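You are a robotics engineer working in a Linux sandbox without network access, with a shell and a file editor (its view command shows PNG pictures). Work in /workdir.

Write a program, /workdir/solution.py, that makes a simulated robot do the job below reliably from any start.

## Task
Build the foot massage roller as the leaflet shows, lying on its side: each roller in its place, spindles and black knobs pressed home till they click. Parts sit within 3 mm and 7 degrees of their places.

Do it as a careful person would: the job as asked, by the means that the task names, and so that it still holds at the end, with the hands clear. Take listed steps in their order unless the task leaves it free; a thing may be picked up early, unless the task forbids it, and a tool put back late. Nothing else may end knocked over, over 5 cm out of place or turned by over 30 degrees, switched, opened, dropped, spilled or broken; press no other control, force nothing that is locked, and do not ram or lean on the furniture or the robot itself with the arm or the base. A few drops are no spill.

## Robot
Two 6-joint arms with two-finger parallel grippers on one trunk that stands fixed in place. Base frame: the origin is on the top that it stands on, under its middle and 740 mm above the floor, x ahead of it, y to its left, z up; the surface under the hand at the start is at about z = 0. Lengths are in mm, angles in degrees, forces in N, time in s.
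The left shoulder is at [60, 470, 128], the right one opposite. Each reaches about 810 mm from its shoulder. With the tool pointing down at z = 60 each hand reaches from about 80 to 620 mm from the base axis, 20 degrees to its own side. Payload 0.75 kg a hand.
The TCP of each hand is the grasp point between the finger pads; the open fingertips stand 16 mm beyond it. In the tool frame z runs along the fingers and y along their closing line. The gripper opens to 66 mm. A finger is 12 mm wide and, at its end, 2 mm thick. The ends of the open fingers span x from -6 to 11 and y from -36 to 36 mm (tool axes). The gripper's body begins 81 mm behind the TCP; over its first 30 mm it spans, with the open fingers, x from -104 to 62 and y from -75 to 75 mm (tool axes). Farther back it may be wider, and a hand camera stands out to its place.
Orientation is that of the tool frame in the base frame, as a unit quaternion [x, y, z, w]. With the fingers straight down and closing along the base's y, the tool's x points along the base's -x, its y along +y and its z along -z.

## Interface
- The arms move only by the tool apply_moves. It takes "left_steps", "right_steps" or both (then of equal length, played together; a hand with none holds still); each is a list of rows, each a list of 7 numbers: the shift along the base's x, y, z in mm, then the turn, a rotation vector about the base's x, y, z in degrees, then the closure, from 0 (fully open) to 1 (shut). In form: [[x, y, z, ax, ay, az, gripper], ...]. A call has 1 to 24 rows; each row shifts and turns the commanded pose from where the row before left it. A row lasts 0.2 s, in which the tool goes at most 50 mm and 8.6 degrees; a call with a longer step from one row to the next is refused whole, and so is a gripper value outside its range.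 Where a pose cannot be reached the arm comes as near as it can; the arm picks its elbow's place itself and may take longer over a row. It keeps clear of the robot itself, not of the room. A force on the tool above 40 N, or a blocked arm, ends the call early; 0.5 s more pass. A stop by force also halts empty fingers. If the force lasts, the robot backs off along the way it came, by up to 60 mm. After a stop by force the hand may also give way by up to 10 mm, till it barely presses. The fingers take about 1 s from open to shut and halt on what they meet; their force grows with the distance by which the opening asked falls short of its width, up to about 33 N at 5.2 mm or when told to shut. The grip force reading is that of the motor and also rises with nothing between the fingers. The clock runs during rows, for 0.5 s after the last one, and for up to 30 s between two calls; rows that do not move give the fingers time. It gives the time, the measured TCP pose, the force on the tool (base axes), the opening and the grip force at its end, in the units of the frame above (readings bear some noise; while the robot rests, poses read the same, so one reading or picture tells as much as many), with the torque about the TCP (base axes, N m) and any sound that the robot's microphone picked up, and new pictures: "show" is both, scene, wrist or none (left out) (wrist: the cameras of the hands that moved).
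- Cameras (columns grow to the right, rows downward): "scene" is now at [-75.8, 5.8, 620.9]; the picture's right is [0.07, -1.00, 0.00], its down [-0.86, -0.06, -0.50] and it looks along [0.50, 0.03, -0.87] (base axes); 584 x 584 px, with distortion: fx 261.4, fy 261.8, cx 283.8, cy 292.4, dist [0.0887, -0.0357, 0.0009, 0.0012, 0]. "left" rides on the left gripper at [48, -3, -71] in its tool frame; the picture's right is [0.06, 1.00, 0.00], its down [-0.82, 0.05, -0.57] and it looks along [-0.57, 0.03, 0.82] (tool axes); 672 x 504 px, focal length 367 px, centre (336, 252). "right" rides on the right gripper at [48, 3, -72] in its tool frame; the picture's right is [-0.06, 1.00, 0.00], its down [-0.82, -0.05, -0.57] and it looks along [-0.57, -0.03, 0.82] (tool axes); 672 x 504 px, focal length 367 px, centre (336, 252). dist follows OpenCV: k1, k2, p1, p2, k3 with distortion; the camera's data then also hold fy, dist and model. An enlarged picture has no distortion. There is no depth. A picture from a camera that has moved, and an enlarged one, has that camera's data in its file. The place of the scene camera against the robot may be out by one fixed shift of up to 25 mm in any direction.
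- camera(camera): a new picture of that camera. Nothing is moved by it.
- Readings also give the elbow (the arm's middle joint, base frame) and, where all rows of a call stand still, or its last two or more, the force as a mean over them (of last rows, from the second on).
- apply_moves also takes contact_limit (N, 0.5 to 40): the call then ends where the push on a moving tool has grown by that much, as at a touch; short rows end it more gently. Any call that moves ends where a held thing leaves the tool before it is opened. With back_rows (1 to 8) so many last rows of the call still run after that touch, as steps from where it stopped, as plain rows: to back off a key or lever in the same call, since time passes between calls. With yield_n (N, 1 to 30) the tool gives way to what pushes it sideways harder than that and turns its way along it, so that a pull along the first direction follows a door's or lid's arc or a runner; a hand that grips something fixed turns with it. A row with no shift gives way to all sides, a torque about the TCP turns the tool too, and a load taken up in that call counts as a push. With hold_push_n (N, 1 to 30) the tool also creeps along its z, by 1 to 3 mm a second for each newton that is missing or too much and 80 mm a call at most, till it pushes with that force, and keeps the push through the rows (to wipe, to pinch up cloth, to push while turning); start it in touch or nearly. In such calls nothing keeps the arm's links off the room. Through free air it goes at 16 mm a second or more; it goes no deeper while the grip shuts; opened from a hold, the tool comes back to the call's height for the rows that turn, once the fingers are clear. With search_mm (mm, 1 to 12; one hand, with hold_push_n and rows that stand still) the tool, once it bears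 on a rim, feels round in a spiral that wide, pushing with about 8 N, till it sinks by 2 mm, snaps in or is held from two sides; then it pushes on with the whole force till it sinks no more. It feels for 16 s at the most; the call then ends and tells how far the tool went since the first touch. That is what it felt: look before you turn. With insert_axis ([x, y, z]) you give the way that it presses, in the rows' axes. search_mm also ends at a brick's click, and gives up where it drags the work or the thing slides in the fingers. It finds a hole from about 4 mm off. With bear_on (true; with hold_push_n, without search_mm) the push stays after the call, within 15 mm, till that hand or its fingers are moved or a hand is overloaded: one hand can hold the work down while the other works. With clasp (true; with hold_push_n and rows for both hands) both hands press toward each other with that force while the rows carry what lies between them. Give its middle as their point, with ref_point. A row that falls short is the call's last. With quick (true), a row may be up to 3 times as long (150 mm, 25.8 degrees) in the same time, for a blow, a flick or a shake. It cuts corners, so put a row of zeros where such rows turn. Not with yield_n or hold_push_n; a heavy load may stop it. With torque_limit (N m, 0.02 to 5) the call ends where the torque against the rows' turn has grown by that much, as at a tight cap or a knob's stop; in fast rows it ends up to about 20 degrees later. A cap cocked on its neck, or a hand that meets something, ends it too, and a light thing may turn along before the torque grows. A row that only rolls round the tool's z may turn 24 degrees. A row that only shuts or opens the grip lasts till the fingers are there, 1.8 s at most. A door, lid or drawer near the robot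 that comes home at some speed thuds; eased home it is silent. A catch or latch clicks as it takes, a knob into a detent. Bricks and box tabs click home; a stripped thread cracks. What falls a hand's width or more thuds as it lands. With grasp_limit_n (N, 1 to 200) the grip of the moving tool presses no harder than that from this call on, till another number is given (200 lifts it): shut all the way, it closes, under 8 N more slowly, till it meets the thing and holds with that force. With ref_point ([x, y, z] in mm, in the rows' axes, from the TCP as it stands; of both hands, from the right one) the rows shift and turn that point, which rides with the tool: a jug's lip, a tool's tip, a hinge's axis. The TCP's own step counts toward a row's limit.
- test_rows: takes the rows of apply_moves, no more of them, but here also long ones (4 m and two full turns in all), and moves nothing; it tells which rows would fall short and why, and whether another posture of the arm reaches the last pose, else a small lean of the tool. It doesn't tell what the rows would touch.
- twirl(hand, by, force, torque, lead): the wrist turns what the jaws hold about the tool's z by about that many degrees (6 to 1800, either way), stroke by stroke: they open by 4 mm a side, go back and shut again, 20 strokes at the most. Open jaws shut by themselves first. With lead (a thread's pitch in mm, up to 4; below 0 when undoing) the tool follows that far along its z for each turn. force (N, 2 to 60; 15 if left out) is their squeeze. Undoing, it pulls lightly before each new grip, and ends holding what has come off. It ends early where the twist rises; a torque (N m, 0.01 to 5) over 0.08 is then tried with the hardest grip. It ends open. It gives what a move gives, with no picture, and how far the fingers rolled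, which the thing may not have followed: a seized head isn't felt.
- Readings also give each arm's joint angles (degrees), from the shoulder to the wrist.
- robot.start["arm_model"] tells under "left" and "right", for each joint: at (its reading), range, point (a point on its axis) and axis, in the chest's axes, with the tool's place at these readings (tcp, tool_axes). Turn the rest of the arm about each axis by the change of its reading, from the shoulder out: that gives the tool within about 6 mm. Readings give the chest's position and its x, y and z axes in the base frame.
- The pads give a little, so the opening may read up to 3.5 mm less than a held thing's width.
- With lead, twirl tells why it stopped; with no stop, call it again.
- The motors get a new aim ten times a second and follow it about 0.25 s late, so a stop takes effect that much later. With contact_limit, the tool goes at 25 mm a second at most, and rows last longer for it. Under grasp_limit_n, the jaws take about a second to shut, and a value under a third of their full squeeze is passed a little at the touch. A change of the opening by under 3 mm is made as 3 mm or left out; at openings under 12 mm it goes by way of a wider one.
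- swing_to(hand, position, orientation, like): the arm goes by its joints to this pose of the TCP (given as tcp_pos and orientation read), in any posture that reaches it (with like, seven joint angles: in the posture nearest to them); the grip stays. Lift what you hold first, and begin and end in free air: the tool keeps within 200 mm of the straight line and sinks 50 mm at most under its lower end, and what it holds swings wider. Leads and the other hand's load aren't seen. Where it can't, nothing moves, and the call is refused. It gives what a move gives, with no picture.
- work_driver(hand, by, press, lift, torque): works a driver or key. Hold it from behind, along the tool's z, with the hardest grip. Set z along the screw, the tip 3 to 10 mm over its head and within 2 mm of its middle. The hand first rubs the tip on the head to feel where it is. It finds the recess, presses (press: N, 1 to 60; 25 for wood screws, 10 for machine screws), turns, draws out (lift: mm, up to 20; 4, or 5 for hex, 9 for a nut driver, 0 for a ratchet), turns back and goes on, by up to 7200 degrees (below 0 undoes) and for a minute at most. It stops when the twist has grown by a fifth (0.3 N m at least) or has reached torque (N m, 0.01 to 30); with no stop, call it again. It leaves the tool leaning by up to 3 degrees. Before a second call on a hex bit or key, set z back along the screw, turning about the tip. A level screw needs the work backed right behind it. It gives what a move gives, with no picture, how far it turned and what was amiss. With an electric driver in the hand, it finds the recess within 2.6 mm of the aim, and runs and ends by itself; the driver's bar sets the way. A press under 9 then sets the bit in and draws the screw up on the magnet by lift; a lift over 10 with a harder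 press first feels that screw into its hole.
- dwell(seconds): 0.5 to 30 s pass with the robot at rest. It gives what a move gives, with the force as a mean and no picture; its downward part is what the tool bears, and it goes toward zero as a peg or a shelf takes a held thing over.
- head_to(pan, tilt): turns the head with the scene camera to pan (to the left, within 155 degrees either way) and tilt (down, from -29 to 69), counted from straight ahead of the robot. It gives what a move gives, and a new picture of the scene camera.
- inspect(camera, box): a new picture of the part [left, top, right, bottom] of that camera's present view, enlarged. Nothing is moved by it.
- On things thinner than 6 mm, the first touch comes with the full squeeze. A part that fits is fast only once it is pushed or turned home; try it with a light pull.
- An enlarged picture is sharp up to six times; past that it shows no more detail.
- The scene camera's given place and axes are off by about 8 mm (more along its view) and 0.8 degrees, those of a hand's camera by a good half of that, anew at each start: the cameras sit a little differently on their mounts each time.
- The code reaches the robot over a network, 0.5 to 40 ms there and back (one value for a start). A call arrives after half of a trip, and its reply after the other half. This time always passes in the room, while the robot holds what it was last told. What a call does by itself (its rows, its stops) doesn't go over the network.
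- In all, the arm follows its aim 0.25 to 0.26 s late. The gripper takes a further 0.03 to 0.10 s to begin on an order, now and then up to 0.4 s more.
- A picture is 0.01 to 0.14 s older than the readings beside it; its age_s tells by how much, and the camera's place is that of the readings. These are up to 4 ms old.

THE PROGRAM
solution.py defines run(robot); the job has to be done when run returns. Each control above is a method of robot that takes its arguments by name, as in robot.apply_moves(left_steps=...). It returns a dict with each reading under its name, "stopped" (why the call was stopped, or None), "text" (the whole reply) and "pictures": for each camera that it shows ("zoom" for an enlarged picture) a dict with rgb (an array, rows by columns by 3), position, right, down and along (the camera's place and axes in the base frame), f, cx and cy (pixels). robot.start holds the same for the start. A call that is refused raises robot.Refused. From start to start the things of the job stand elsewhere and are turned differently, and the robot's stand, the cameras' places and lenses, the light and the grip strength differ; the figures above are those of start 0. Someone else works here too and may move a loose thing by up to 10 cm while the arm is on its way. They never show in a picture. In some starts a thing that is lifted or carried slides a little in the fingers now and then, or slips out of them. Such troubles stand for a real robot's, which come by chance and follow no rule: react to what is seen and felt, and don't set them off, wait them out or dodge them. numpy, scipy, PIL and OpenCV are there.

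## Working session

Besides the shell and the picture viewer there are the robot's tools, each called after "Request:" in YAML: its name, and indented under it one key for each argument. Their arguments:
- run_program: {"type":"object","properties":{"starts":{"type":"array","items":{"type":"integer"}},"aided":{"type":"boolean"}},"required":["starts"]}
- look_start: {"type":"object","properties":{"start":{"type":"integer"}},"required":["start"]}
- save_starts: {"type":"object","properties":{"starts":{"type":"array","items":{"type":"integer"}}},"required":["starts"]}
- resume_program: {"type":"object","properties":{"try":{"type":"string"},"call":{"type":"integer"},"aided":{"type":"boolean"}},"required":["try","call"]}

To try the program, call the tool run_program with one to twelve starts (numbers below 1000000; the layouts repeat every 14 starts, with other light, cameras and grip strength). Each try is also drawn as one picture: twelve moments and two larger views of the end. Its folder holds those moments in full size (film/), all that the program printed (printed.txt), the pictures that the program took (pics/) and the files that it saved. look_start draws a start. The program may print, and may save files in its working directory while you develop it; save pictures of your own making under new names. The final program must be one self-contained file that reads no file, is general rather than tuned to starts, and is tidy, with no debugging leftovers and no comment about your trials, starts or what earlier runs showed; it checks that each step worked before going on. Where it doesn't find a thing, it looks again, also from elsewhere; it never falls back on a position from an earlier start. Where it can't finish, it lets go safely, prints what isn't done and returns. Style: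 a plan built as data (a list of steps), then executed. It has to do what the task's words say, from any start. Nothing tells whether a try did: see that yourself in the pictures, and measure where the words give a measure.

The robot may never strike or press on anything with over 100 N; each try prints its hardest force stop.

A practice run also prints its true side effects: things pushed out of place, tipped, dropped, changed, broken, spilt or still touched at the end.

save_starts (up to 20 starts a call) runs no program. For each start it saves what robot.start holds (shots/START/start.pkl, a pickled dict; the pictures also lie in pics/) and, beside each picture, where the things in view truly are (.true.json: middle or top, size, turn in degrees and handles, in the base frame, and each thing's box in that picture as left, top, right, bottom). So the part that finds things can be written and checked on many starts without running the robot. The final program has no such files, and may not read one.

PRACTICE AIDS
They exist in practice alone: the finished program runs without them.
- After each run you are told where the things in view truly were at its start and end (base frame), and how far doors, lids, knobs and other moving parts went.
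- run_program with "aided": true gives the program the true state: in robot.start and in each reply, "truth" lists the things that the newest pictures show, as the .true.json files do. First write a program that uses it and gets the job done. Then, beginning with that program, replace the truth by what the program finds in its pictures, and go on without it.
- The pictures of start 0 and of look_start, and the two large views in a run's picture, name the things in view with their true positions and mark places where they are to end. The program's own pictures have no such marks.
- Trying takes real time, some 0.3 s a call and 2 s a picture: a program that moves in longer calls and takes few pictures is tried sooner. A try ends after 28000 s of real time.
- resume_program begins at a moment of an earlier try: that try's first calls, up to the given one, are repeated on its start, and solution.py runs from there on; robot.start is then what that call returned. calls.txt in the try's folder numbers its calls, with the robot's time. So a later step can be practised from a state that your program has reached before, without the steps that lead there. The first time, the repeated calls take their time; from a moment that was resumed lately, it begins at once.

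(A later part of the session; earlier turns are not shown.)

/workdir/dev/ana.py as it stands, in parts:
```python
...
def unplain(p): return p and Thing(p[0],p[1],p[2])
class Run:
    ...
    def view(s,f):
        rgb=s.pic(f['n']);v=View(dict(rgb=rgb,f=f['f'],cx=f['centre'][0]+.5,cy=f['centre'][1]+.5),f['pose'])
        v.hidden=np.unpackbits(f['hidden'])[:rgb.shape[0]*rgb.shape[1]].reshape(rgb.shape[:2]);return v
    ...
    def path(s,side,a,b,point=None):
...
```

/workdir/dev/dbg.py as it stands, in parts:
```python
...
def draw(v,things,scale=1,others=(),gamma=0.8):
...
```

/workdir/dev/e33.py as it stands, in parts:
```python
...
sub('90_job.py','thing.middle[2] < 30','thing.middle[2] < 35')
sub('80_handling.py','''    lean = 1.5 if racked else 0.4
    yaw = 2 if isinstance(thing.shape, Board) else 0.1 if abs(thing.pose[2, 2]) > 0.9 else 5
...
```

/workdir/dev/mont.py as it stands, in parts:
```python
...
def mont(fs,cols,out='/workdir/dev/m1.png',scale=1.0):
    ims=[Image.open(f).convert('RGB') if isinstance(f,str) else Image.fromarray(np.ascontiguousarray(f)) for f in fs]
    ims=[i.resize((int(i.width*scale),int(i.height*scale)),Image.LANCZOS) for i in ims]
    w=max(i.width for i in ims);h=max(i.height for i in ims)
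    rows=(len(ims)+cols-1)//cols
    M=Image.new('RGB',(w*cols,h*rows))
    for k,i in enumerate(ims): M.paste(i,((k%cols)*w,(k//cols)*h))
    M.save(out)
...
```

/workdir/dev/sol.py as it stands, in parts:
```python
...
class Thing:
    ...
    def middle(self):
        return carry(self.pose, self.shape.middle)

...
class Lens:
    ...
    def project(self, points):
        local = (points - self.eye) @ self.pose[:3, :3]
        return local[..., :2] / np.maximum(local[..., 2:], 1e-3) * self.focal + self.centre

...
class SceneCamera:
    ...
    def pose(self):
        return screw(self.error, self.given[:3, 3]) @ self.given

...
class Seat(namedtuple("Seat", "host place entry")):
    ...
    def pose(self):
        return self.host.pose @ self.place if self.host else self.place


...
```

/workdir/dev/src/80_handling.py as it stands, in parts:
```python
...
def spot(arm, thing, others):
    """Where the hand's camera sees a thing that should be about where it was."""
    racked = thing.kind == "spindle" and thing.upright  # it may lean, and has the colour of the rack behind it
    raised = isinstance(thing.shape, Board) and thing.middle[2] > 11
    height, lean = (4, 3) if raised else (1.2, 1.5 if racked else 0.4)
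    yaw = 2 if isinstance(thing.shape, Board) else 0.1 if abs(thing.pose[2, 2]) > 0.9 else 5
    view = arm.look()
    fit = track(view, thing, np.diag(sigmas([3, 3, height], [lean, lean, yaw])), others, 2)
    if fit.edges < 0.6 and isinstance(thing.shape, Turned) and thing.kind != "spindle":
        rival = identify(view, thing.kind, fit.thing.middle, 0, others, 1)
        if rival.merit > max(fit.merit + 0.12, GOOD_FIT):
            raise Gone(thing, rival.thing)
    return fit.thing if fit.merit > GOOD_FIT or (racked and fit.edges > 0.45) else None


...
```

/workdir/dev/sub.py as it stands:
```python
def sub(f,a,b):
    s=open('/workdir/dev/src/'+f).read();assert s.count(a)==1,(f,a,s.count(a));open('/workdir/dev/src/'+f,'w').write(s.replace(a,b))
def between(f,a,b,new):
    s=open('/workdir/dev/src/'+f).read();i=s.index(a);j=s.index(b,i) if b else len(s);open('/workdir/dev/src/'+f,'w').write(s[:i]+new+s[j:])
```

View /workdir/dev/m1.png

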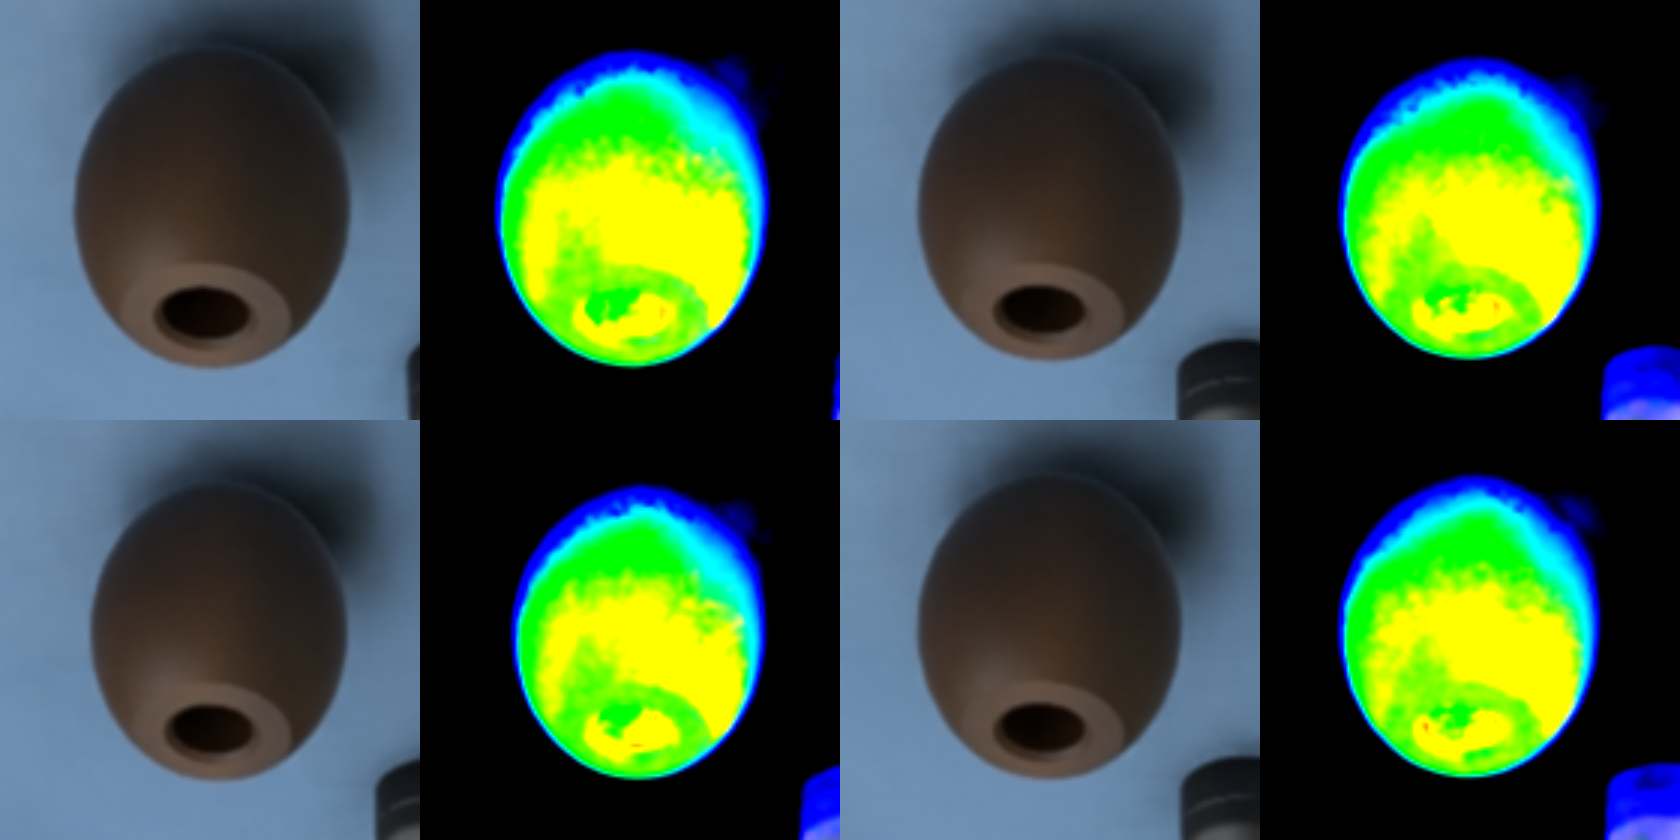

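```bash
cd /workdir/dev; python3 - <<'E'
from sub import *
sub('80_handling.py','[lean, lean, yaw])), others, 2)','[lean, lean, yaw])), others, 2, 1 if raised else 2.5)')
E
cat src/60_calibration.py; grep -v "settled\|dip \|wiggle" /workdir/runs/051_start120/trace.txt | grep -v "measure_\|spot\|took\|enter\|lowered" | tail -32 | cut -c1-210
```

```text
# ---------------------------------------------------------------- bringing arms and cameras into one frame

Sight = namedtuple("Sight", "arm angles lens owners marks pixels")
SCENE_ERRORS = sigmas(15, 0.8)
PLACE_ERRORS = np.array([30, 30, 10 * DEG])


class Calibration:
    """Finds the errors of the arms and cameras from how they all see the bores and tops of the parts."""

    def __init__(self, arms, scene, things):
        self.arms, self.scene, self.surveyed = arms, scene, list(things)
        self.things, self.sights = list(things), []
        self.priors = np.r_[ARM_ERRORS, ARM_ERRORS, SCENE_ERRORS, np.tile(PLACE_ERRORS, len(things))]
        self.state, self.covariance = np.zeros(len(self.priors)), np.diag(self.priors ** 2)
        count = len(ARM_ERRORS)
        self.slots = {arms[0]: slice(0, count), arms[1]: slice(count, 2 * count), None: slice(2 * count, 2 * count + 6)}
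        self.places = 2 * count + 6 + np.arange(3 * len(things)).reshape(-1, 3)

    def marks_in_sight(self, lens, thing):
        points = carry(thing.pose, thing.shape.marks)
        steep = unit(lens.eye - points)[:, 2] > 0.55
        return lens.shows(points) & steep & thing.upright & (thing.kind != "knob")

    def add(self, view, things, arm=None):
        """Notes where a picture shows the things; tells whether that were enough."""
        owners, marks, pixels = [], [], []
        for index, thing in enumerate(things):
            if self.marks_in_sight(view, thing).any():
                others = things[:index] + things[index + 1:]
                fit = track(view, thing, np.diag(sigmas([2, 2, 2 if arm else 12], 1)), others)
                points = carry(fit.thing.pose, thing.shape.marks)
                shown = self.marks_in_sight(view, fit.thing) & (fit.merit > 0.55) & (fit.share > 0.4)
                shown &= ~rays_blocked(view.eye, points, [solid for other in others for solid in other.solids])
                owners += [index] * shown.sum()
                marks += list(thing.shape.marks[shown])
                pixels += list(view.project(points[shown]))
        if len(set(owners)) < 2 or len(owners) < 4:
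            return False
        self.sights.append(Sight(arm, arm and arm.angles, view.lens, np.array(owners), np.array(marks), np.array(pixels)))
        self.adjust()
        return True

    def misses(self, sight):
        """How far each mark of a sight is from where it is expected, and how that answers the errors."""
        arm, lens = sight.arm, sight.lens
        lens.pose = arm.hand_at(sight.angles) @ arm.camera_on_hand if arm else self.scene.pose
        points = np.array([carry(self.things[i].pose, mark) for i, mark in zip(sight.owners, sight.marks)])
        rates = np.zeros((len(points), 2, len(self.state)))
        rates[..., self.slots[arm]] = -(lens.pixel_rates(points) @ arm.camera_rates(sight.angles) if arm
                                        else lens.pixel_rates(points, lens.eye))
        pivots = np.array([self.things[i].middle for i in sight.owners])
        for row, own, index in zip(rates, lens.pixel_rates(points, pivots), sight.owners):
            row[:, self.places[index]] = own[:, [0, 1, 5]]
        return sight.pixels - lens.project(points), rates

    def adjust(self):
        for tolerance in (100, 20, 5, 2, 1, 1):
            misses, rates = map(np.concatenate, zip(*map(self.misses, self.sights)))
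            weights = np.repeat(1 / (1 + (misses ** 2).sum(1) / tolerance ** 2), 2) / 0.5 ** 2
            rates = rates.reshape(len(weights), -1)
            self.covariance = np.linalg.inv(rates.T @ (rates * weights[:, None]) + np.diag(self.priors ** -2))
            self.state = self.state + self.covariance @ (rates.T @ (weights * misses.ravel()) - self.state / self.priors ** 2)
            for arm in self.arms:
                arm.errors = self.state[self.slots[arm]]
            self.scene.error = self.state[self.slots[None]]
            self.things = [thing.at(screw(np.r_[x, y, 0, 0, 0, angle], thing.middle) @ thing.pose)
                           for thing, (x, y, angle) in zip(self.surveyed, self.state[self.places])]

    def doubt(self, arm, angles, pivot):
        """The covariance of the twist, about the pivot, between the arm's camera and the dark cheek."""
        rates = np.zeros((6, len(self.state)))
        rates[:, self.slots[arm]] = about(arm.camera_rates(angles), np.zeros(3), pivot)
        rates[:, self.places[0]] = -about(np.eye(6)[:, [0, 1, 5]], self.things[0].middle, pivot)
        return rates @ self.covariance @ rates.T + np.diag(sigmas(1, 0.15) ** 2)

    def look(self, arm):
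        view = arm.look()
        near = [thing for thing in self.things if np.linalg.norm(thing.middle - view.eye) < 520]
        if not near:
            return False
        origin = shift(*np.mean([thing.middle for thing in near], 0))
        group = Thing("knob", origin, [(thing.kind, inverse(origin) @ thing.pose) for thing in near])
        spread = 1.3 * np.linalg.cholesky(self.doubt(arm, arm.angles, group.middle))
        group = track(view, search(view, group, spread, (), 4000), spread / 4).thing
        return self.add(view, [thing.at(group.pose @ inverse(origin) @ thing.pose) for thing in self.things], arm)

    def gain(self, arm, lens, hand):
        """How much a picture from that pose of the hand would tell."""
        points = np.vstack([carry(thing.pose, thing.shape.marks)[self.marks_in_sight(lens, thing)] for thing in self.things])
        if len(points) < 6:
            return -np.inf
        rates = lens.pixel_rates(points, points.mean(0)).reshape(-1, 6)
        return np.linalg.slogdet(np.eye(6) + rates.T @ rates @ self.doubt(arm, arm.solve(hand), points.mean(0)))[1]

    def run(self, leaflet, pictures=10):
        random = np.random.default_rng(0)
        targets = [thing.middle for thing in self.things + self.things[:1] * len(self.things)]
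        for arm in self.arms:
            taken = 0
            for _ in range(2 * pictures):
                floor, headroom = (140, 45) if taken < 2 else (40, 30)
                terrain = Terrain([leaflet] + [thing.skin for thing in self.things], floor)
                if go_to_look(arm, terrain, random.choice(targets, 400), self.gain, random, headroom):
                    taken += self.look(arm)
                if taken == pictures:
                    break
            park(arm, terrain)
            if taken < pictures / 2:
                raise Setback(f"the {arm.side} hand's camera does not make out the parts")

 989  1419    ! thud None
 996  1427   REVIEW changed 19
 997  1427   survey 2 missing {'knob': 1} lying [] cheek [268.   -5.3  -0.4] pieces 19
 997  1427 STEP knob 4 (cpu 161 mem 241)
1014  1471   look_around knob [(array([233.2, -59.8,   9.5]), np.True_)]
1014  1471   SETBACK no way is found to move the knob
1017  1471   survey 3 missing {} lying [] cheek [267.8  -5.1  -0.4] pieces 19
1017  1471 STEP knob 4 (cpu 179 mem 244)
1017  1471   SETBACK no way is found to move the knob
1020  1471   survey 3 missing {} lying [] cheek [267.9  -5.2  -0.5] pieces 19
1020  1471 STEP knob 4 (cpu 194 mem 244)
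1020  1471   SETBACK no way is found to move the knob
1023  1471   survey 3 missing {} lying [] cheek [268.2  -5.1  -0.5] pieces 19
1023  1471 STEP knob 4 (cpu 211 mem 244)
1023  1471   SETBACK no way is found to move the knob
1026  1471   survey 3 missing {} lying [] cheek [268.   -5.2  -0.5] pieces 19
1026  1471 STEP knob 4 (cpu 227 mem 244)
1026  1471   SETBACK no way is found to move the knob
1029  1471   survey 3 missing {} lying [] cheek [268.   -5.2  -0.5] pieces 19
1029  1471 STEP knob 4 (cpu 244 mem 244)
1029  1471   SETBACK no way is found to move the knob
1032  1471   survey 3 missing {} lying [] cheek [268.1  -5.2  -0.5] pieces 19
1032  1471 STEP knob 4 (cpu 265 mem 244)
1032  1471   SETBACK no way is found to move the knob
1035  1471   survey 3 missing {} lying [] cheek [268.   -5.2  -0.5] pieces 19
1035  1471 STEP knob 4 (cpu 286 mem 244)
1035  1471   SETBACK no way is found to move the knob
1038  1471   survey 3 missing {} lying [] cheek [267.9  -5.2  -0.5] pieces 19
1038  1471 STEP knob 4 (cpu 307 mem 244)
1038  1471   SETBACK no way is found to move the knob
1041  1471   survey 3 missing {} lying [] cheek [268.   -5.2  -0.5] pieces 19
1041  1471 STEP knob 4 (cpu 329 mem 244)
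```

```bash
cd /workdir/dev; cat src/90_job.py
```

```text
# ---------------------------------------------------------------- the bench

class Bench:
    """The robot and what it knows of the table."""

    def __init__(self, robot, stock):
        self.arms = [Arm(robot, side) for side in ("left", "right")]
        self.scene = SceneCamera(robot)
        self.stock = Counter(stock + ["dark cheek", "rack"])
        self.things, self.leaflet, self.corners = [], np.zeros((0, 3)), None
        self.calibrated = self.room_made = False
        self.latest = None  # the pieces with the one that was last brought, whether or not it got there
        self.corrected = None  # a part that a hand's camera has seen better than the head's
        self.doubt = 0

    @property
    def assembly(self):
        return one_of(self.things, "dark cheek")

    @property
    def pieces(self):
        return self.assembly.pieces[1:] if self.assembly else []

    @pieces.setter
    def pieces(self, pieces):
        self.things = [self.assembly.with_pieces(pieces)] + self.others(self.assembly)

    @property
    def wanted(self):
        """How many things of each kind have to be on the table."""
        return self.stock - Counter([kind for kind, _ in self.pieces] + [arm.load.kind for arm in self.arms if arm.load])

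    def others(self, *things):
        return [other for other in self.things if not any(other is thing for thing in things)]

    def terrain(self, things, *skins, floor=0):
        return Terrain([self.leaflet, *skins] + [thing.skin for thing in things], floor if self.calibrated else 150)

    def survey(self):
        """Takes the hands out of the way and finds everything."""
        for arm in self.arms:
            park(arm, self.terrain(self.things))
        view = self.scene.overview()
        table, self.corners, self.leaflet = open_table(view)
        for _ in range(2):
            things = find_things(view, table.copy(), self.things, self.wanted)
            if self.pieces and not one_of(things, "dark cheek"):
                raise Setback("the dark cheek is not to be seen")
            self.things = [self.corrected if self.corrected and self.corrected.kind == thing.kind
                           and np.linalg.norm(self.corrected.middle - thing.middle) < 12 else thing for thing in things]
            if not self.review():
                break

    def review(self):
        """Looks closely at the place of the latest piece, and tells whether the picture sets the record right.

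        A spindle that leans in its hole cannot be pressed home, and counts as loose.
        """
        if not self.latest or not self.assembly or any(arm.load for arm in self.arms):
            return False
        *earlier, (kind, place) = self.latest
        view = self.scene.close_up(Thing(kind, self.assembly.pose @ place))
        fit, believed = measure_piece(view, self.assembly.with_pieces(earlier), kind, place), len(self.pieces) > len(earlier)
        leaning = kind == "spindle" and fit.merit > 0.6 and fit.thing.pose[2, 2] < np.cos(2.5 * DEG)
        if fit.share < 0.4 or believed == (not leaning and fit.merit > (0.25 if believed else 0.65)):
            return False
        self.pieces = earlier if believed else self.latest
        self.things += [fit.thing] * bool(leaning)
        return True

    def find(self, kind):
        """The loose things of a kind. Where one is missing, the hands' cameras look for it."""
        if sum(thing.kind == kind for thing in self.things) < self.wanted[kind]:
            found = look_around(self.arms, self.terrain(self.things, floor=55), self.things, kind, self.scene.pose[:3, 3])
            self.things = self.things + [new for new in found if inset(self.corners, new.middle) > -30
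                                         and not any(new.clashes_with(old) for old in self.things)]
        things = [thing for thing in self.things if thing.kind == kind]
        if not things:
            raise Setback(f"no {kind} is to be seen")
        return things

    def calibrate(self):
        cheek, = self.find("dark cheek")
        calibration = Calibration(self.arms, self.scene, [cheek] + self.others(cheek))
        calibration.add(self.scene.overview(), calibration.things)
        calibration.run(self.leaflet)
        self.things, self.calibrated = calibration.things, True

    def leg_for(self, things, goal, later=None, clear=()):
        """The next leg that brings one of the things toward the goal.

        With later, the assembly as it will stand, the thing is only set aside. The skins in clear are kept free.
        """
        choices = Choices(self.arms, things[0].kind, self.doubt)

        def best(scenery):
            options = [(np.inf, None)]
            for thing in things if later is None else []:
                options.append(choices.direct(self.terrain(scenery(thing)), thing, goal))
            for thing in things if min(cost for cost, _ in options) > RELAY_COST + 2 else []:
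                others, future = scenery(thing), [later.skin] if later else []
                spots = free_spots(thing.kind, one_of(others, "rack"), self.terrain(others, *clear), self.corners,
                                   self.doubt)
                options.append(choices.by_relay(self.terrain(others), thing, goal, spots, self.terrain(others, *future)))
            return min(options, key=lambda option: option[0])[1]

        leg = best(self.others) or self.leg_to_unblock(best(self.fixtures), clear)
        if leg is None:
            raise Stuck(things)
        return leg

    def fixtures(self, moved):
        """The other things that are not to be moved aside."""
        return [thing for thing in self.others(moved) if thing.kind in ("dark cheek", "rack", "spindle")]

    def leg_to_unblock(self, leg, clear):
        """A leg that takes a loose part out of the way of that one, if there is such a leg."""
        loose = leg and self.others(leg.thing, *self.fixtures(leg.thing))
        if not loose or len(clear) > 1:
            return None
        load, start, end = hands_of(leg, self.terrain(self.fixtures(leg.thing)))
        room = np.vstack([room_to_take(leg.arm, leg.thing, start, leg.hold), room_to_put(leg.arm, load, end, leg.seat)])
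        blocker = max(loose, key=lambda thing: Terrain([thing.skin], -99).overlap(room, 8))
        later = leg.thing.at(leg.seat.pose) if leg.thing is self.assembly else self.assembly
        return self.leg_aside(blocker, later, (*clear, room[room[:, 2] < 60] + [0, 0, 20]))

    def leg_aside(self, thing, later, clear=()):
        return self.leg_for([thing], Seat(None, shift(z=170) @ later.pose, 0), later, clear)

    def move(self, leg):
        """Takes a part and seats it; if that fails, once more after a new look at the table."""
        arm, seat, others = leg.arm, leg.seat, self.others(leg.thing)
        self.corrected = None
        try:
            take(arm, self.terrain(others), leg, others)
        except Gone as gone:
            self.things, self.corrected = others if self.doubt else self.things, gone.instead
            raise
        self.things = others
        try:
            self.place(arm, seat)
        except Setback:
            if not (arm.load and seat.host):
                raise
            self.survey()
            self.place(arm, seat._replace(host=self.find(seat.host.kind)[0]))

    def place(self, arm, seat):
        kind, joins = arm.load.kind, seat.host and seat.host is self.assembly
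        if joins:
            self.latest = self.pieces + [(kind, seat.place)]
        for each in self.arms:
            each.clicks = 0
        put(arm, self.terrain(self.things), seat, self.others(seat.host))
        if joins:
            self.pieces = self.latest
        else:
            self.things = self.things + [Thing(kind, seat.pose)]

    def push_clear(self, things):
        """Pushes one of the things, which no hand can get round, into the open."""
        terrain, self.corrected = self.terrain(self.things), None
        for thing in filter(lambda thing: thing.middle[2] < 35, things):
            stroke = way_to_shove(self.arms, terrain, self.terrain(self.others(thing)), self.corners, thing)
            if stroke:
                return shove(terrain, *stroke)

    def turn_round(self):
        """Takes the newest piece out again and lays it down, to be taken by its other end."""
        *self.pieces, (kind, place) = self.pieces
        piece, terrain = Thing(kind, self.assembly.pose @ place), self.terrain(self.things)
        spots, choices = free_spots(kind, None, terrain, self.corners), Choices(self.arms, kind)
        costs = choices.taking(terrain, piece.pose) + [choices.putting(terrain, spot) for spot in spots]
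        _, leg = choices.first_passable(terrain, piece, spots, costs)
        if leg:
            self.move(leg)
            self.things[-1] = self.things[-1].turned_over()

    def attempt(self, step, doubt):
        self.doubt = doubt
        try:
            step.attempt(self)
        except Stuck as stuck:
            self.push_clear(stuck.things)
            raise

    def empty_hands(self):
        """Sets aside whatever a hand still holds."""
        for arm in filter(lambda arm: arm.load, self.arms):
            terrain = self.terrain(self.things)
            spots = free_spots(arm.load.kind, one_of(self.things, "rack"), terrain, self.corners)
            with contextlib.suppress(Setback):
                if spots:
                    self.place(arm, min(spots, key=lambda seat: way_to_put(arm, terrain, arm.load, seat)[0]))
            if arm.load:
                set_down(arm, terrain)
            self.survey()

    def withdraw(self):
        """Leaves the hands empty and clear of the work."""
        for arm in self.arms:
            terrain = self.terrain(self.things)
            with contextlib.suppress(Setback):
                park(arm, terrain)
            if arm.load:
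                with contextlib.suppress(Setback):
                    set_down(arm, terrain)
                    park(arm, terrain)


# ---------------------------------------------------------------- the steps

BEST_SITE = np.array([235, 0])  # for the dark cheek, well within reach of both hands


class Calibrate:
    name = "finding the parts"

    def done(self, bench):
        return bench.calibrated

    def attempt(self, bench):
        bench.calibrate()


class MakeRoom:
    """Lays the dark cheek where the hands can work on it, and moves the parts that it would shut in."""
    name = "laying out the parts"

    def done(self, bench):
        return bench.room_made

    def attempt(self, bench):
        bench.find("dark cheek")
        leg = bench.doubt < 7 and (self.leg_to_site(bench) or self.leg_to_open_place(bench))
        if leg:
            bench.move(leg)
        bench.room_made = not leg

    def leg_to_site(self, bench):
        cheek, lid = bench.assembly, last_mount("pale cheek")
        built, choices = lid.stage(cheek), Choices(bench.arms, lid.kind)
        if min(choices.own_costs + choices.putting(bench.terrain([built]), lid.seat(built))) < 3:
            return None
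        choices, fixed = Choices(bench.arms, cheek.kind, bench.doubt), bench.terrain(bench.fixtures(cheek))
        loose = [bench.terrain([thing]) for thing in bench.others(cheek, *bench.fixtures(cheek))]
        taking = choices.taking(fixed, cheek.pose)
        sites = [Seat(None, shift(*BEST_SITE + [x, y]) @ turn("z", np.sign(cheek.pose[1, 0]) * 90 + yaw), 0)
                 for x, y, yaw in grid(span(-30, 60, 15), span(-60, 60, 30), (-15, 0, 15))]

        def cost(site):
            footprint = carry(site.pose, cheek.shape.skin[::23]) * [1, 1, 0]
            in_the_way = sum(terrain.overlap(footprint, 16) > 1 for terrain in loose)
            return 2 * in_the_way + np.linalg.norm(site.pose[:2, 3] - BEST_SITE) / 20 + taking.min()

        _, best = cheapest(list(map(cost, sites)), lambda k: min(taking + choices.putting(fixed, sites[k])) - taking.min())
        return bench.leg_for([cheek], sites[best], clear=(cheek.at(sites[best].pose).skin,))

    def leg_to_open_place(self, bench):
        cheek, racks = bench.assembly, [thing for thing in bench.things if thing.kind == "rack"]
        for thing in bench.others(cheek, *bench.fixtures(cheek)):
            step, choices = last_mount(thing.kind), Choices(bench.arms, thing.kind)
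            built = step.stage(cheek)

            def cost(stage, pose):
                return choices.direct(bench.terrain([stage] + racks), thing.at(pose), step.seat(stage))[0]

            if cost(built, thing.pose) > min(cost(cheek, thing.pose) + 2.5, RELAY_COST + 2):
                leg = bench.leg_aside(thing, built)
                if leg.thing is not thing or cost(built, leg.seat.pose) < cost(built, thing.pose) - 1:
                    return leg
        return None


class Mount:
    """Brings a part to its place on the dark cheek; entry is how far above that place it meets its guide."""

    def __init__(self, kind, name, place, entry):
        self.kind, self.name, self.place, self.entry = kind, name, place, entry

    def stage(self, cheek):
        """The assembly as it stands before this step."""
        return cheek.with_pieces([(step.kind, step.place) for step in MOUNTS[:MOUNTS.index(self)]])

    def seat(self, assembly):
        return Seat(assembly, self.place, self.entry)

    def done(self, bench):
        return len(bench.pieces) > MOUNTS.index(self)

    def attempt(self, bench):
        seat, parts = self.seat(bench.find("dark cheek")[0]), bench.find(self.kind)
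        astray = [part for part in parts if np.linalg.norm(part.pose[:3, 3] - seat.pose[:3, 3]) < 15]
        fallen = [part for part in parts if not part.upright and bench.doubt < 6]  # before the work shuts them in
        bench.move(bench.leg_for(astray or fallen or parts, seat))


def last_mount(kind):
    return [step for step in MOUNTS if step.kind == kind][-1]


class Press:
    """Presses the part that was just mounted down by its travel, unless it has clicked already."""

    def __init__(self, mount, travel):
        self.mount, self.name, self.home = mount, f"pressing home {mount.name}", shift(z=-travel) @ mount.place

    def done(self, bench):
        return self.mount.done(bench) and np.allclose(bench.pieces[MOUNTS.index(self.mount)][1], self.home)

    def attempt(self, bench):
        if self.mount.kind == "spindle" and bench.doubt % 4 == 2:
            bench.turn_round()
            raise Setback("the spindle may be upside down")
        if not any(arm.clicks for arm in bench.arms):
            press(bench.arms, bench.terrain(bench.things), bench.assembly, bench.others(bench.assembly))
        bench.pieces, bench.latest = bench.pieces[:-1] + [(self.mount.kind, self.home)], None


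# The rollers on each spindle, from the dark cheek up, as the leaflet shows them.
STACKS = [["ball", "ribbed", "ball"], ["ribbed", "studded", "ribbed"], ["spool", "spool"], ["studded", "ball", "studded"]]
SPINDLE_TOP, SNAP_TRAVEL = 148, 1.5


def build_plan():
    plan, floor = [Calibrate(), MakeRoom()], SHAPES["dark cheek"].height
    for number, (x, y) in reversed(list(enumerate(HOLES, 1))):
        foot = SPINDLE_TOP - SHAPES["spindle"].height + SNAP_TRAVEL
        plan.append(Mount("spindle", f"spindle {number}", shift(x, y, foot), floor - foot))
        plan.append(Press(plan[-1], SNAP_TRAVEL))
    for layer, (number, (x, y)) in itertools.product(range(3), enumerate(HOLES, 1)):
        stack = [f"{look} roller" for look in STACKS[number - 1]]
        if layer < len(stack):
            z = floor + sum(SHAPES[kind].height for kind in stack[:layer])
            plan.append(Mount(stack[layer], f"the {stack[layer]} of layer {layer + 1} on spindle {number}",
                              shift(x, y, z), SPINDLE_TOP - z))
    z = floor + sum(SHAPES[f"{look} roller"].height for look in STACKS[0])
    plan.append(Mount("pale cheek", "the pale cheek", shift(z=z), SPINDLE_TOP - z))
    z += SHAPES["pale cheek"].height + SNAP_TRAVEL
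    for number, (x, y) in enumerate(HOLES, 1):
        plan.append(Mount("knob", f"knob {number}", shift(x, y, z), SPINDLE_TOP - z))
        plan.append(Press(plan[-1], SNAP_TRAVEL))
    return plan


PLAN = build_plan()
MOUNTS = [step for step in PLAN if isinstance(step, Mount)]
MOST_SETBACKS, MOST_ATTEMPTS = 12, 24  # at one step


def carry_out(bench, refusal):
    """Looks at the table and goes on with the first step that is not done, till none is left or one will not work."""
    step, setbacks, attempts = PLAN[0], Counter(), Counter()
    while setbacks[step] < MOST_SETBACKS and attempts[step] < MOST_ATTEMPTS:
        try:
            bench.survey()
            bench.empty_hands()
            step = next((step for step in PLAN if not step.done(bench)), None)
            if step is None:
                return
            attempts[step] += 1
            bench.attempt(step, setbacks[step])
        except (Setback, refusal) as setback:
            print(f"{step.name}: {setback}")
            setbacks[step] += 1


def run(robot):
    bench = Bench(robot, [step.kind for step in MOUNTS])
    carry_out(bench, robot.Refused)
    bench.withdraw()
    left = [step.name for step in PLAN if not step.done(bench)]
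    print("Not done: " + "; ".join(left) if left else "The foot massage roller is built.")
```

```bash
cd /workdir/dev; grep -v "settled\|dip \|wiggle" /workdir/runs/051_start120/trace.txt | awk '$1>=965 && $1<=1000' | cut -c1-200; grep -n "knob\|DROP" /workdir/runs/051_start120/trace.txt | head -12 | cut -c1-200; cat src/70_planning.py
```

```text
 965  1390   survey 3 missing {} lying [] cheek [268.   -5.3  -0.4] pieces 19
 965  1390 STEP knob 4 (cpu 158 mem 241)
 965  1390   move knob [ 294.3 -301.8    9.5] right tilt0 J[ 37.1   3.1 130.7  -2.7  45.9   7.7] -> dark cheek [273.5 -80.3 139. ]
 970  1397     spot knob e0.85 c0.83 s1.00 d[0.5 1.  0.1][ 0. -0. -0.]
 972  1400     spot knob e0.86 c0.80 s1.00 d[ 0.3 -0.1  0.6][ 0. -0. -0.]
 976  1405    took gap 22.3
 980  1410     measure_load knob e0.62 c0.52 s0.68 d[ 5.4  0.5 -2.3][-0.2  1.9  0. ]
 980  1410     measure_host dark cheek e0.48 c0.73 s0.85 d[-0.1  0.8  0.6][-0.1  0.   0.2]
 983  1414    enter True miss[ 0.2  0.1  4.   0.6  0.2 -0.5] F9.4
 984  1414     measure_load knob e0.78 c0.82 s0.69 d[ 0.9 -0.  -1.9][-0.1  1.8 -0. ]
 987  1417    lowered miss[-0.1 -0.3 -2.7  0.7 -1.6 -0.5] F8.4 J[63.8 17.5 78.5 -4.9 82.4 61.1]
 989  1419    ! thud None
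 996  1427     measure_piece knob e0.09 c0.00 s1.00 d[-0.6  0.2 -0.2][-0. -0.  0.]
 996  1427   REVIEW changed 19
 997  1427     measure_piece knob e0.12 c0.00 s1.00 d[-0.4  0.1 -0.1][-0. -0. -0.]
 997  1427   survey 2 missing {'knob': 1} lying [] cheek [268.   -5.3  -0.4] pieces 19
 997  1427 STEP knob 4 (cpu 161 mem 241)
5:  80   167   move knob [199.7 -50.3   9.5] right tilt10 J[ 68.8  24.4  98.7   8.5  53.  -68.8] -> None [ 333.3 -206.6    0. ]
6:  84   200     spot knob e0.78 c0.63 s1.00 d[-0.6  0.8  0.1][ 0.  0. -0.]
8:  86   203     spot knob e0.83 c0.76 s1.00 d[ 0.1 -0.6  0.8][-0.  0. -0.]
12:  95   214     measure_load knob e0.95 c0.55 s0.69 d[-0.2  0.   1. ][1.1 0.6 0. ]
338: 741  1091   DROP at [148.8, 30.1, 94.2]
350: 761  1122   DROP at [128.2, 46.4, 52.8]
372: 802  1177 STEP knob 1 (cpu 142 mem 236)
373: 802  1177   move knob [ 354.4 -138.2    9.5] right tilt30 J[ 36.7  23.8 105.3  36.1  49.6 -97.5] -> dark cheek [261.4  69.5 139.2]
374: 807  1188     spot knob e0.86 c0.68 s1.00 d[-0.6  1.3  0.9][0. 0. 0.]
376: 809  1191     spot knob e0.84 c0.72 s1.00 d[ 0.  -0.2  0.2][ 0. -0. -0.]
380: 816  1203     measure_load knob e0.88 c0.80 s0.68 d[-0.1  0.   0.5][ 2.6 -0.3 -0. ]
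386: 828  1214     measure_load knob e0.86 c0.42 s0.66 d[-0.  0. -0.][-0.   0.1 -0. ]


# ---------------------------------------------------------------- choosing how to move a part

Grip = namedtuple("Grip", "height depth width opening")  # depth: how far the fingers reach past that height
GRIPS = {
    "dark cheek": Grip(10, 4, 43, 66), "pale cheek": Grip(9, 4, 43, 66),
    "spindle": Grip(102, 6, 10, 26), "knob": Grip(9, 4, 24, 38),
    "ball roller": Grip(18, 6, 37, 51), "ribbed roller": Grip(18, 6, 34, 48),
    "studded roller": Grip(18, 6, 34, 48), "spool roller": Grip(27, 4, 32, 48)}
PLAY = 9  # how much wider than a part the fingers open to leave it
STAND_OFF = 70  # how far from a part the hand stops to look at it
TIP_IN_VIEW = 26  # how far a held part may stand out sideways with its tip in the picture
RELAY_COST, LYING_COST = 6, 4  # of setting a part down on its way, and of leaving it on its side there

Leg = namedtuple("Leg", "arm thing grasp hold seat")  # grasp: the hand on the part before the fingers shut; hold: after


class Seat(namedtuple("Seat", "host place entry")):
    """A place for a part, on a host or on the table, and how far above it the part meets its guide."""

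    @property
    def pose(self):
        return self.host.pose @ self.place if self.host else self.place


@functools.lru_cache(None)
def holds(kind):
    """Poses of the hand on a part, in the part's frame, each with its cost."""
    grip, options = GRIPS[kind], []
    if isinstance(SHAPES[kind], Board):
        ways = [(x, 2.3, heading, grip.depth) for x in (0, 25, -25, 48, -48) for heading in (0, 180)]
    else:
        ways = [(0, 0, 0, depth) for depth in ([grip.depth, 1.5] if kind == "spindle" else [grip.depth])]
    tilts = [-50, -35, -20, 0, 10, 20, 30, 40, 48, 55, 61]
    tilts += [75, 90, -90] * isinstance(SHAPES[kind], Turned) + [105, 125] * (kind in ("knob", "spindle"))
    tilts += [145, 165] * (kind == "knob")
    for (x, y, heading, depth), tilt in itertools.product(ways, tilts):
        height = grip.height if tilt > 100 else min(grip.height, max(45, TIP_IN_VIEW / np.sin(max(tilt, 1) * DEG)))
        hold = shift(x, y, height) @ pointing(heading, tilt) @ shift(z=depth)
        if not SHAPES[kind].contains(carry(shift(z=-3) @ hold, hand_skin(grip.opening))).any():
            options.append((hold, abs(x) / 20 + 2 * (depth < grip.depth) + 2.5 * (tilt < 0)))
    return options


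def stances(thing, hold, skews=(0,)):
    """Poses that are as good as the part's own for a hand that holds it so, and their costs.

    A board that is taken askew turns straight as the fingers shut.
    """
    if isinstance(thing.shape, Board):
        pivot = shift(*carry(hold, [0, 0, -9]))
        return np.array([thing.pose @ pivot @ turn("z", skew) @ inverse(pivot) for skew in skews]), np.abs(skews) / 5
    if abs(thing.pose[2, 2]) > 0.9:
        poses = [thing.pose @ turn("z", spin) for spin in range(0, 360, 10)]
    else:
        ends = [thing.pose] + [thing.turned_over().pose] * isinstance(thing.shape, Roller)
        closing = np.arctan2(hold[1, 1], hold[0, 1])
        poses = [pose @ turn("z", (np.arctan2(pose[2, 1], pose[2, 0]) - closing) / DEG + side)
                 for pose in ends for side in (90, -90)]
    return np.array(poses), np.zeros(len(poses))


def awkwardness(arm, hands, rise, back=0):
    """The cost of working in these poses, and of rising or backing off from them."""
    lean = np.arccos(np.clip(-hands[:, 2, 2], -1, 1)) / DEG
    strains = arm.strain(hands), arm.strain(shift(z=rise) @ hands, 1), arm.strain(hands @ shift(z=-back), 1)
    return np.where(lean < 66, (lean / 50) ** 2 + np.dot([0.6, 0.2, 0.2], strains), np.inf)


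def room_for(arm, hand, gap):
    """Points on the hand and forearm, lowered the more, the farther they are from the fingertips.

    Nothing may pass between fingers that are nearly shut.
    """
    skin = hand_skin(gap)
    if 0 < gap < 30:
        skin = np.vstack([skin, skin[(abs(skin[:, 1]) < gap / 2 + 7) & (skin[:, 2] > -88)] * [1, 0, 1]])
    points = carry(hand, skin) - np.outer(np.linalg.norm(skin[:, ::2], axis=1), [0, 0, 0.04])
    return np.vstack([points, arm.forearm_skin(hand)])


def room_to_take(arm, thing, hand, hold):
    points = room_for(arm, hand, GRIPS[thing.kind].opening)
    points = [points - back * hand[:3, 2] for back in span(0, STAND_OFF, 24)]
    straightened = hand @ inverse(hold)
    if isinstance(thing.shape, Board) and not np.allclose(straightened, thing.pose, atol=0.01):
        points.append(thing.at(shift(z=3) @ straightened).skin[::9])
    return np.vstack(points)


def room_to_put(arm, load, hand, seat):
    points = room_for(arm, hand, GRIPS[load.kind].width + PLAY)
    return points if seat.host else np.vstack([points, carry(shift(z=3) @ hand, load.skin[::9])])


def tightness(terrain, points):
    return next((cost for margin, cost in ((16, 0), (8, 0.8), (4, 3)) if terrain.overlap(points, margin) < -0.3), np.inf)


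def cheapest(costs, extra):
    """The least of costs[k] + extra(k), and its k; extra is slow and never below zero."""
    best = np.inf, 0
    for k in np.argsort(costs):
        if costs[k] >= best[0]:
            break
        best = min(best, (costs[k] + extra(k), k))
    return best


def snags(thing, hand):
    """Whether the open fingers would land on a board as they come in."""
    if not isinstance(thing.shape, Board):
        return False
    fingers = hand_skin(GRIPS[thing.kind].opening - 7)
    swept = fingers[fingers[:, 2] > -30] - np.multiply.outer(span(0, 30, 5), [[0, 0, 1]])
    return thing.shape.contains(carry(inverse(thing.pose) @ shift(z=-2) @ hand, swept)).any()


def way_to_take(arm, terrain, thing, hold):
    """The cost of taking the part by that hold, and the pose of the hand for it."""
    poses, costs = stances(thing, hold, (0, 5, -5, 10, -10, 15, -15, 20, -20))
    hands = poses @ hold
    cost, k = cheapest(costs + awkwardness(arm, hands, 65, STAND_OFF),
                       lambda k: np.inf if snags(thing, hands[k])
                       else tightness(terrain, room_to_take(arm, thing, hands[k], hold)))
    return cost, hands[k]


def way_to_put(arm, terrain, load, seat):
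    """The cost of seating a load, the pose of the hand for it, and how far short of it the hand has to let go.

    Only a roller may be let go short; it slides down its spindle by itself.
    """
    hold = inverse(load.pose)
    hands = stances(load.at(seat.pose), hold)[0] @ hold
    slides = np.zeros(len(hands))

    def extra(k):
        points = room_to_put(arm, load, hands[k], seat)
        if not (seat.host and isinstance(load.shape, Roller)):
            return tightness(terrain, points)
        slides[k] = max(0, terrain.overlap(points, 8) + 2)
        return slides[k] / 25 + max(0, slides[k] - 50) / 8 if slides[k] < seat.entry - 22 else np.inf

    cost, k = cheapest(awkwardness(arm, hands, seat.entry + 30), extra)
    return cost, hands[k], slides[k]


def hands_of(leg, terrain):
    """The load of a leg, and the poses of the hand at its start and at its end."""
    load = leg.thing.at(inverse(leg.hold))
    return load, leg.thing.pose @ leg.grasp, way_to_put(leg.arm, terrain, load, leg.seat)[1]


def passable(leg, terrain):
    """Whether the arm finds a way from its berth to the part, on to its seat, and back."""
    load, start, end = hands_of(leg, terrain)
    arm, above = leg.arm, shift(z=leg.seat.entry + 20) @ end
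    trips = (arm.berth, start @ shift(z=-STAND_OFF), None), (start, above, load), (above, arm.berth, None)
    return all(route(arm, terrain, a, b, moving_skin(GRIPS[load.kind].width, held)) is not None for a, b, held in trips)


class Choices:
    """The costs of moving one kind of part, for every arm and hold. Doubt shuffles near choices."""

    def __init__(self, arms, kind, doubt=0):
        self.kind, self.ways = kind, [(arm, hold) for arm in arms for hold, _ in holds(kind)]
        self.own_costs = np.tile([cost for _, cost in holds(kind)], len(arms))
        self.own_costs = self.own_costs + min(doubt, 3) * np.random.default_rng(doubt).random(len(self.ways))

    def taking(self, terrain, pose):
        return self.own_costs + [way_to_take(arm, terrain, Thing(self.kind, pose), hold)[0] for arm, hold in self.ways]

    def putting(self, terrain, seat):
        return np.array([way_to_put(arm, terrain, Thing(self.kind, inverse(hold)), seat)[0] for arm, hold in self.ways])

    def first_passable(self, terrain, thing, seats, costs):
        """The cost and the leg of the cheapest move that can be made; costs has a row for each seat."""
        for index in np.argsort(costs, axis=None)[:40]:
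            row, way = np.unravel_index(index, costs.shape)
            if np.isfinite(costs[row, way]):
                arm, hold = self.ways[way]
                leg = Leg(arm, thing, inverse(thing.pose) @ way_to_take(arm, terrain, thing, hold)[1], hold, seats[row])
                if passable(leg, terrain):
                    return costs[row, way], leg
        return np.inf, None

    def direct(self, terrain, thing, goal):
        costs = self.taking(terrain, thing.pose) + self.putting(terrain, goal)
        return self.first_passable(terrain, thing, [goal], costs[None])

    def by_relay(self, terrain, thing, goal, spots, later):
        """The first leg of a move by way of one or two of the spots; later is the terrain for the legs after it."""
        first = self.taking(terrain, thing.pose)
        if not spots or np.isinf(first).all():
            return np.inf, None
        taking = np.array([self.taking(later, spot.pose) for spot in spots])
        putting = np.array([self.putting(terrain, spot) + LYING_COST * (spot.pose[2, 2] < 0.9) for spot in spots])
        to_go = (taking + self.putting(later, goal)).min(1)
        to_go = np.minimum(to_go, RELAY_COST + (taking[:, None] + putting + to_go[:, None]).min((1, 2)))
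        return self.first_passable(terrain, thing, spots, first + putting + to_go[:, None] + RELAY_COST)


def free_spots(kind, rack, terrain, corners, seed=0):
    """Seats where a part of that kind may be set aside, some in each strip of the table."""
    random, spots = np.random.default_rng(seed), []

    def somewhere(y):
        rests = ways_to_rest(kind, random.uniform((130, y - 95), (380, y + 95)), random.uniform(0, 360))
        return rests[1] if kind in SMALL_PARTS and kind != "spindle" and random.random() < 0.3 else rests[0]

    def free(pose):
        return inset(corners, pose[:3, 3]) > 110 and terrain.overlap(carry(pose, SHAPES[kind].skin[::23]) * [1, 1, 0], 22) < 1

    if kind == "spindle" and rack:
        spots = [Seat(rack, slot, SHAPES["rack"].height - slot[2, 3]) for slot in RACK_SLOTS
                 if terrain.overlap(carry(rack.pose @ slot, [[0, 0, 50]]), 4) < 0]
    for y in (-285, -95, 95, 285):
        poses = filter(free, (somewhere(y) for _ in range(2000)))
        spots += [Seat(None, pose, 0) for pose in itertools.islice(poses, 9)]
    return spots


def hands_at(arm, terrain, point, most=150):
    """Some poses, turned any way, in which the shut fingers can be at the point."""
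    turns = np.random.default_rng().uniform(0, (360, 62, 360), (12000, 3))
    hands = shift(*point) @ np.array([pointing(heading, tilt) @ turn("z", roll) for heading, tilt, roll in turns])
    reached = hands[np.isfinite(awkwardness(arm, hands, 65))]
    clear = (hand for hand in reached if terrain.overlap(room_for(arm, hand, 0), 4) < 0)
    return np.array(list(itertools.islice(clear, most))).reshape(-1, 4, 4)


def way_to_shove(arms, terrain, bare, corners, thing):
    """An arm, and the start and end of a stroke of its shut fingers that pushes the part into the open, if any.

    bare is the terrain without the part.
    """
    choices, costs, strokes = Choices(arms, thing.kind), [], []
    hands = {arm: hands_at(arm, bare, [*thing.middle[:2], max(7, 0.75 * thing.middle[2])]) for arm in arms}
    core = (0.7 * thing.skin[::9] + 0.3 * thing.middle) * [1, 1, 0]
    core = core[[bare.overlap(point[None], 0) < 1 for point in core]]  # the rest lies on something
    for bearing, length in grid(range(0, 360, 15), (40, 80, 130)) if len(core) else ():
        way = turn("z", bearing)[:3, 0]
        if inset(corners, thing.middle + length * way) < min(110, inset(corners, thing.middle)):
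            continue
        if bare.overlap(np.vstack([core + gone * way for gone in span(10, length, 10)]), 0) > 1:
            continue
        outlook = min(choices.taking(bare, shift(*length * way) @ thing.pose).min() + length / 80, 18 - length / 40)
        if isinstance(thing.shape, Board) and not thing.upright:  # a push on its face lays it flat
            outlook -= 10 * abs(way @ thing.pose[:3, 2])
        rear = ((thing.skin - thing.middle) @ way).min()
        for arm, lead in itertools.product(arms, (10, 18)):
            starts, ends = shift(*(rear - lead) * way) @ hands[arm], shift(*(rear + length) * way) @ hands[arm]
            costs += list(outlook + np.maximum(awkwardness(arm, starts, 65), awkwardness(arm, ends, 65)))
            strokes += [(arm, start, end) for start, end in zip(starts, ends)]

    def extra(k):
        arm, start, end = strokes[k]
        cost = tightness(terrain, room_for(arm, start, 0))
        for share in (1, 0.75, 0.5, 0.25) if np.isfinite(cost) else ():
            cost = max(cost, tightness(bare, room_for(arm, start + share * (end - start), 0)))
        return cost

    cost, k = cheapest(costs, extra)
    return strokes[k] if np.isfinite(cost) else None
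```

```bash
cd /workdir/dev; awk '$1>=970 && $1<=992' /workdir/runs/051_start120/trace.txt | cut -c1-170; cat > t58.py <<'E'
from ana import *
R=Run('051_start120');ims=[]
for n in (972,980,984):
    f=[f for f in R.fits if f['n']==n and f['who'] in('measure_load','spot')][0]
    v=R.view(f);T=unplain(f['fit'])
    c=v.project(T.middle[None])[0].astype(int)
    im=draw(v,[T],3);c=np.clip(c,90,9999)*3
    ims.append(im[c[1]-270:c[1]+270,c[0]-270:c[0]+270].copy())
    print(n,T.pose[:3,2].round(2),T.middle.round(1))
mont(ims,3,'m1.png')
R.path('right',976,990,np.zeros(3))
E
python3 t58.py | cut -c1-230
```

```text
 970  1397     spot knob e0.85 c0.83 s1.00 d[0.5 1.  0.1][ 0. -0. -0.]
 971  1400      settled[ 0.3 -1.5 -0.5 -0.   0.  -0.3] F4.3
 972  1400     spot knob e0.86 c0.80 s1.00 d[ 0.3 -0.1  0.6][ 0. -0. -0.]
 974  1402      settled[ 0.7  0.5  0.1  0.   0.1 -0.5] F2.1
 975  1403      settled[-0.2  0.   0.8  0.1  0.1 -0.5] F1.8
 976  1405    took gap 22.3
 980  1410     measure_load knob e0.62 c0.52 s0.68 d[ 5.4  0.5 -2.3][-0.2  1.9  0. ]
 980  1410     measure_host dark cheek e0.48 c0.73 s0.85 d[-0.1  0.8  0.6][-0.1  0.   0.2]
 982  1413      settled[ 0.2 -0.2  0.   0.2  0.5 -0.5] F3.2
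 983  1414      dip 7.5 [273.6 -79.4 144.2] F9.4
 983  1414    enter True miss[ 0.2  0.1  4.   0.6  0.2 -0.5] F9.4
 984  1414     measure_load knob e0.78 c0.82 s0.69 d[ 0.9 -0.  -1.9][-0.1  1.8 -0. ]
 987  1417      settled[-0.1 -0.3 -2.7  0.7 -1.6 -0.5] F8.4
 987  1417    lowered miss[-0.1 -0.3 -2.7  0.7 -1.6 -0.5] F8.4 J[63.8 17.5 78.5 -4.9 82.4 61.1]
 989  1419    ! thud None
972 [-0. -0.  1.] [ 295.1 -300.9   10.2]
980 [0.03 0.   1.  ] [306.4 -80.5 170.7]
984 [0.03 0.01 1.  ] [274.4 -79.3 151.8]
976 apply [ 294.5 -301.4    4.3] dq 0 F [1.2, 0.4, 2.2] cmd [0. 0. 0. 0. 0. 0.] 
977 apply [ 295.  -301.1   25. ] dq [-0.02 -2.89 -1.49  0.02  4.17  0.01] F [0.2, 0.3, -6.2] cmd [ 4.8  3.1 27.3  0.8 -1.3 -0.2] 
978 apply [298.2 -76.9 164.9] dq [ 22.81  21.78 -60.01  -0.7   38.94  50.3 ] F [-5.4, -12.1, -4.0] cmd [ -1.1 222.  138.7   1.2  -0.7 -29.4] 
979 apply [301.  -80.9 168.6] dq [-0.82 -1.38  1.42  0.58 -1.16 -0.69] F [7.1, 13.2, 2.8] cmd [ 3.  -9.  10.   1.6 -0.1 -0. ] 
980 camer [301.  -80.9 168.6] dq [0. 0. 0. 0. 0. 0.] F [7.1, 13.2, 2.8] cmd [0 0 0 0 0 0] 
981 apply [267.7 -79.4 166.8] dq [ 4.58 -3.88  6.22 -1.77 -3.12  3.98] F [6.4, 11.9, 2.6] cmd [-35.2   3.4  -3.9   0.3  -2.1   0.5] 
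982 apply [268.1 -79.7 157.2] dq [-0.   -0.01  1.85 -0.14 -2.    0.02] F [5.3, 9.0, 3.2] cmd [  1.3  -0.9 -11.1  -0.3  -0.1   0.2] 
983 apply [268.2 -79.9 151.3] dq [-0.03  0.48  0.43  0.02 -0.4   0.01] F [2.6, 3.9, 9.4] cmd [  0.6   1.1 -15.3  -1.8   0.9  -0. ] 
984 camer [268.2 -79.9 151.3] dq [0. 0. 0. 0. 0. 0.] F [2.6, 3.9, 9.4] cmd [0 0 0 0 0 0] 
985 apply [268.2 -79.8 151.3] dq [ 0.    0.   -0.01  0.   -0.01  0.  ] F [-2.2, -5.3, 4.2] cmd [ 0.2  0.7  1.2  0.4 -0.1 -0. ] 
986 apply [268.2 -79.7 151.3] dq [ 0.    0.   -0.01  0.   -0.01  0.  ] F [0.9, 1.1, 9.1] cmd [ 0.   0.1 -1.4 -0.2  0.1  0. ] 
987 apply [268.3 -79.6 151.3] dq [-0.   -0.01  0.01 -0.   -0.06 -0.  ] F [-0.7, -1.6, 8.4] cmd [ 0.   0.1 -1.5 -0.2  0.1  0. ] 
988 apply [268.3 -79.6 151.3] dq [ 0.02  0.01 -0.02 -0.05  0.04  0.01] F [-1.3, -1.4, 5.8] cmd [-0.1 -0.1  2.2  0.3 -0.1  0. ] 
989 apply [268.4 -79.7 148.8] dq [-0.    0.14  0.28 -0.01 -0.3   0.12] F [0.4, 1.2, 4.4] cmd [0. 0. 0. 0. 0. 0.] thud
990 apply [268.6 -78.6 166.4] dq [ 0.02  0.04 -3.45  0.05  3.55 -0.02] F [-1.4, -1.9, -4.9] cmd [ 0.4  0.6 30.   1.4 -0.7 -0.2] 
```

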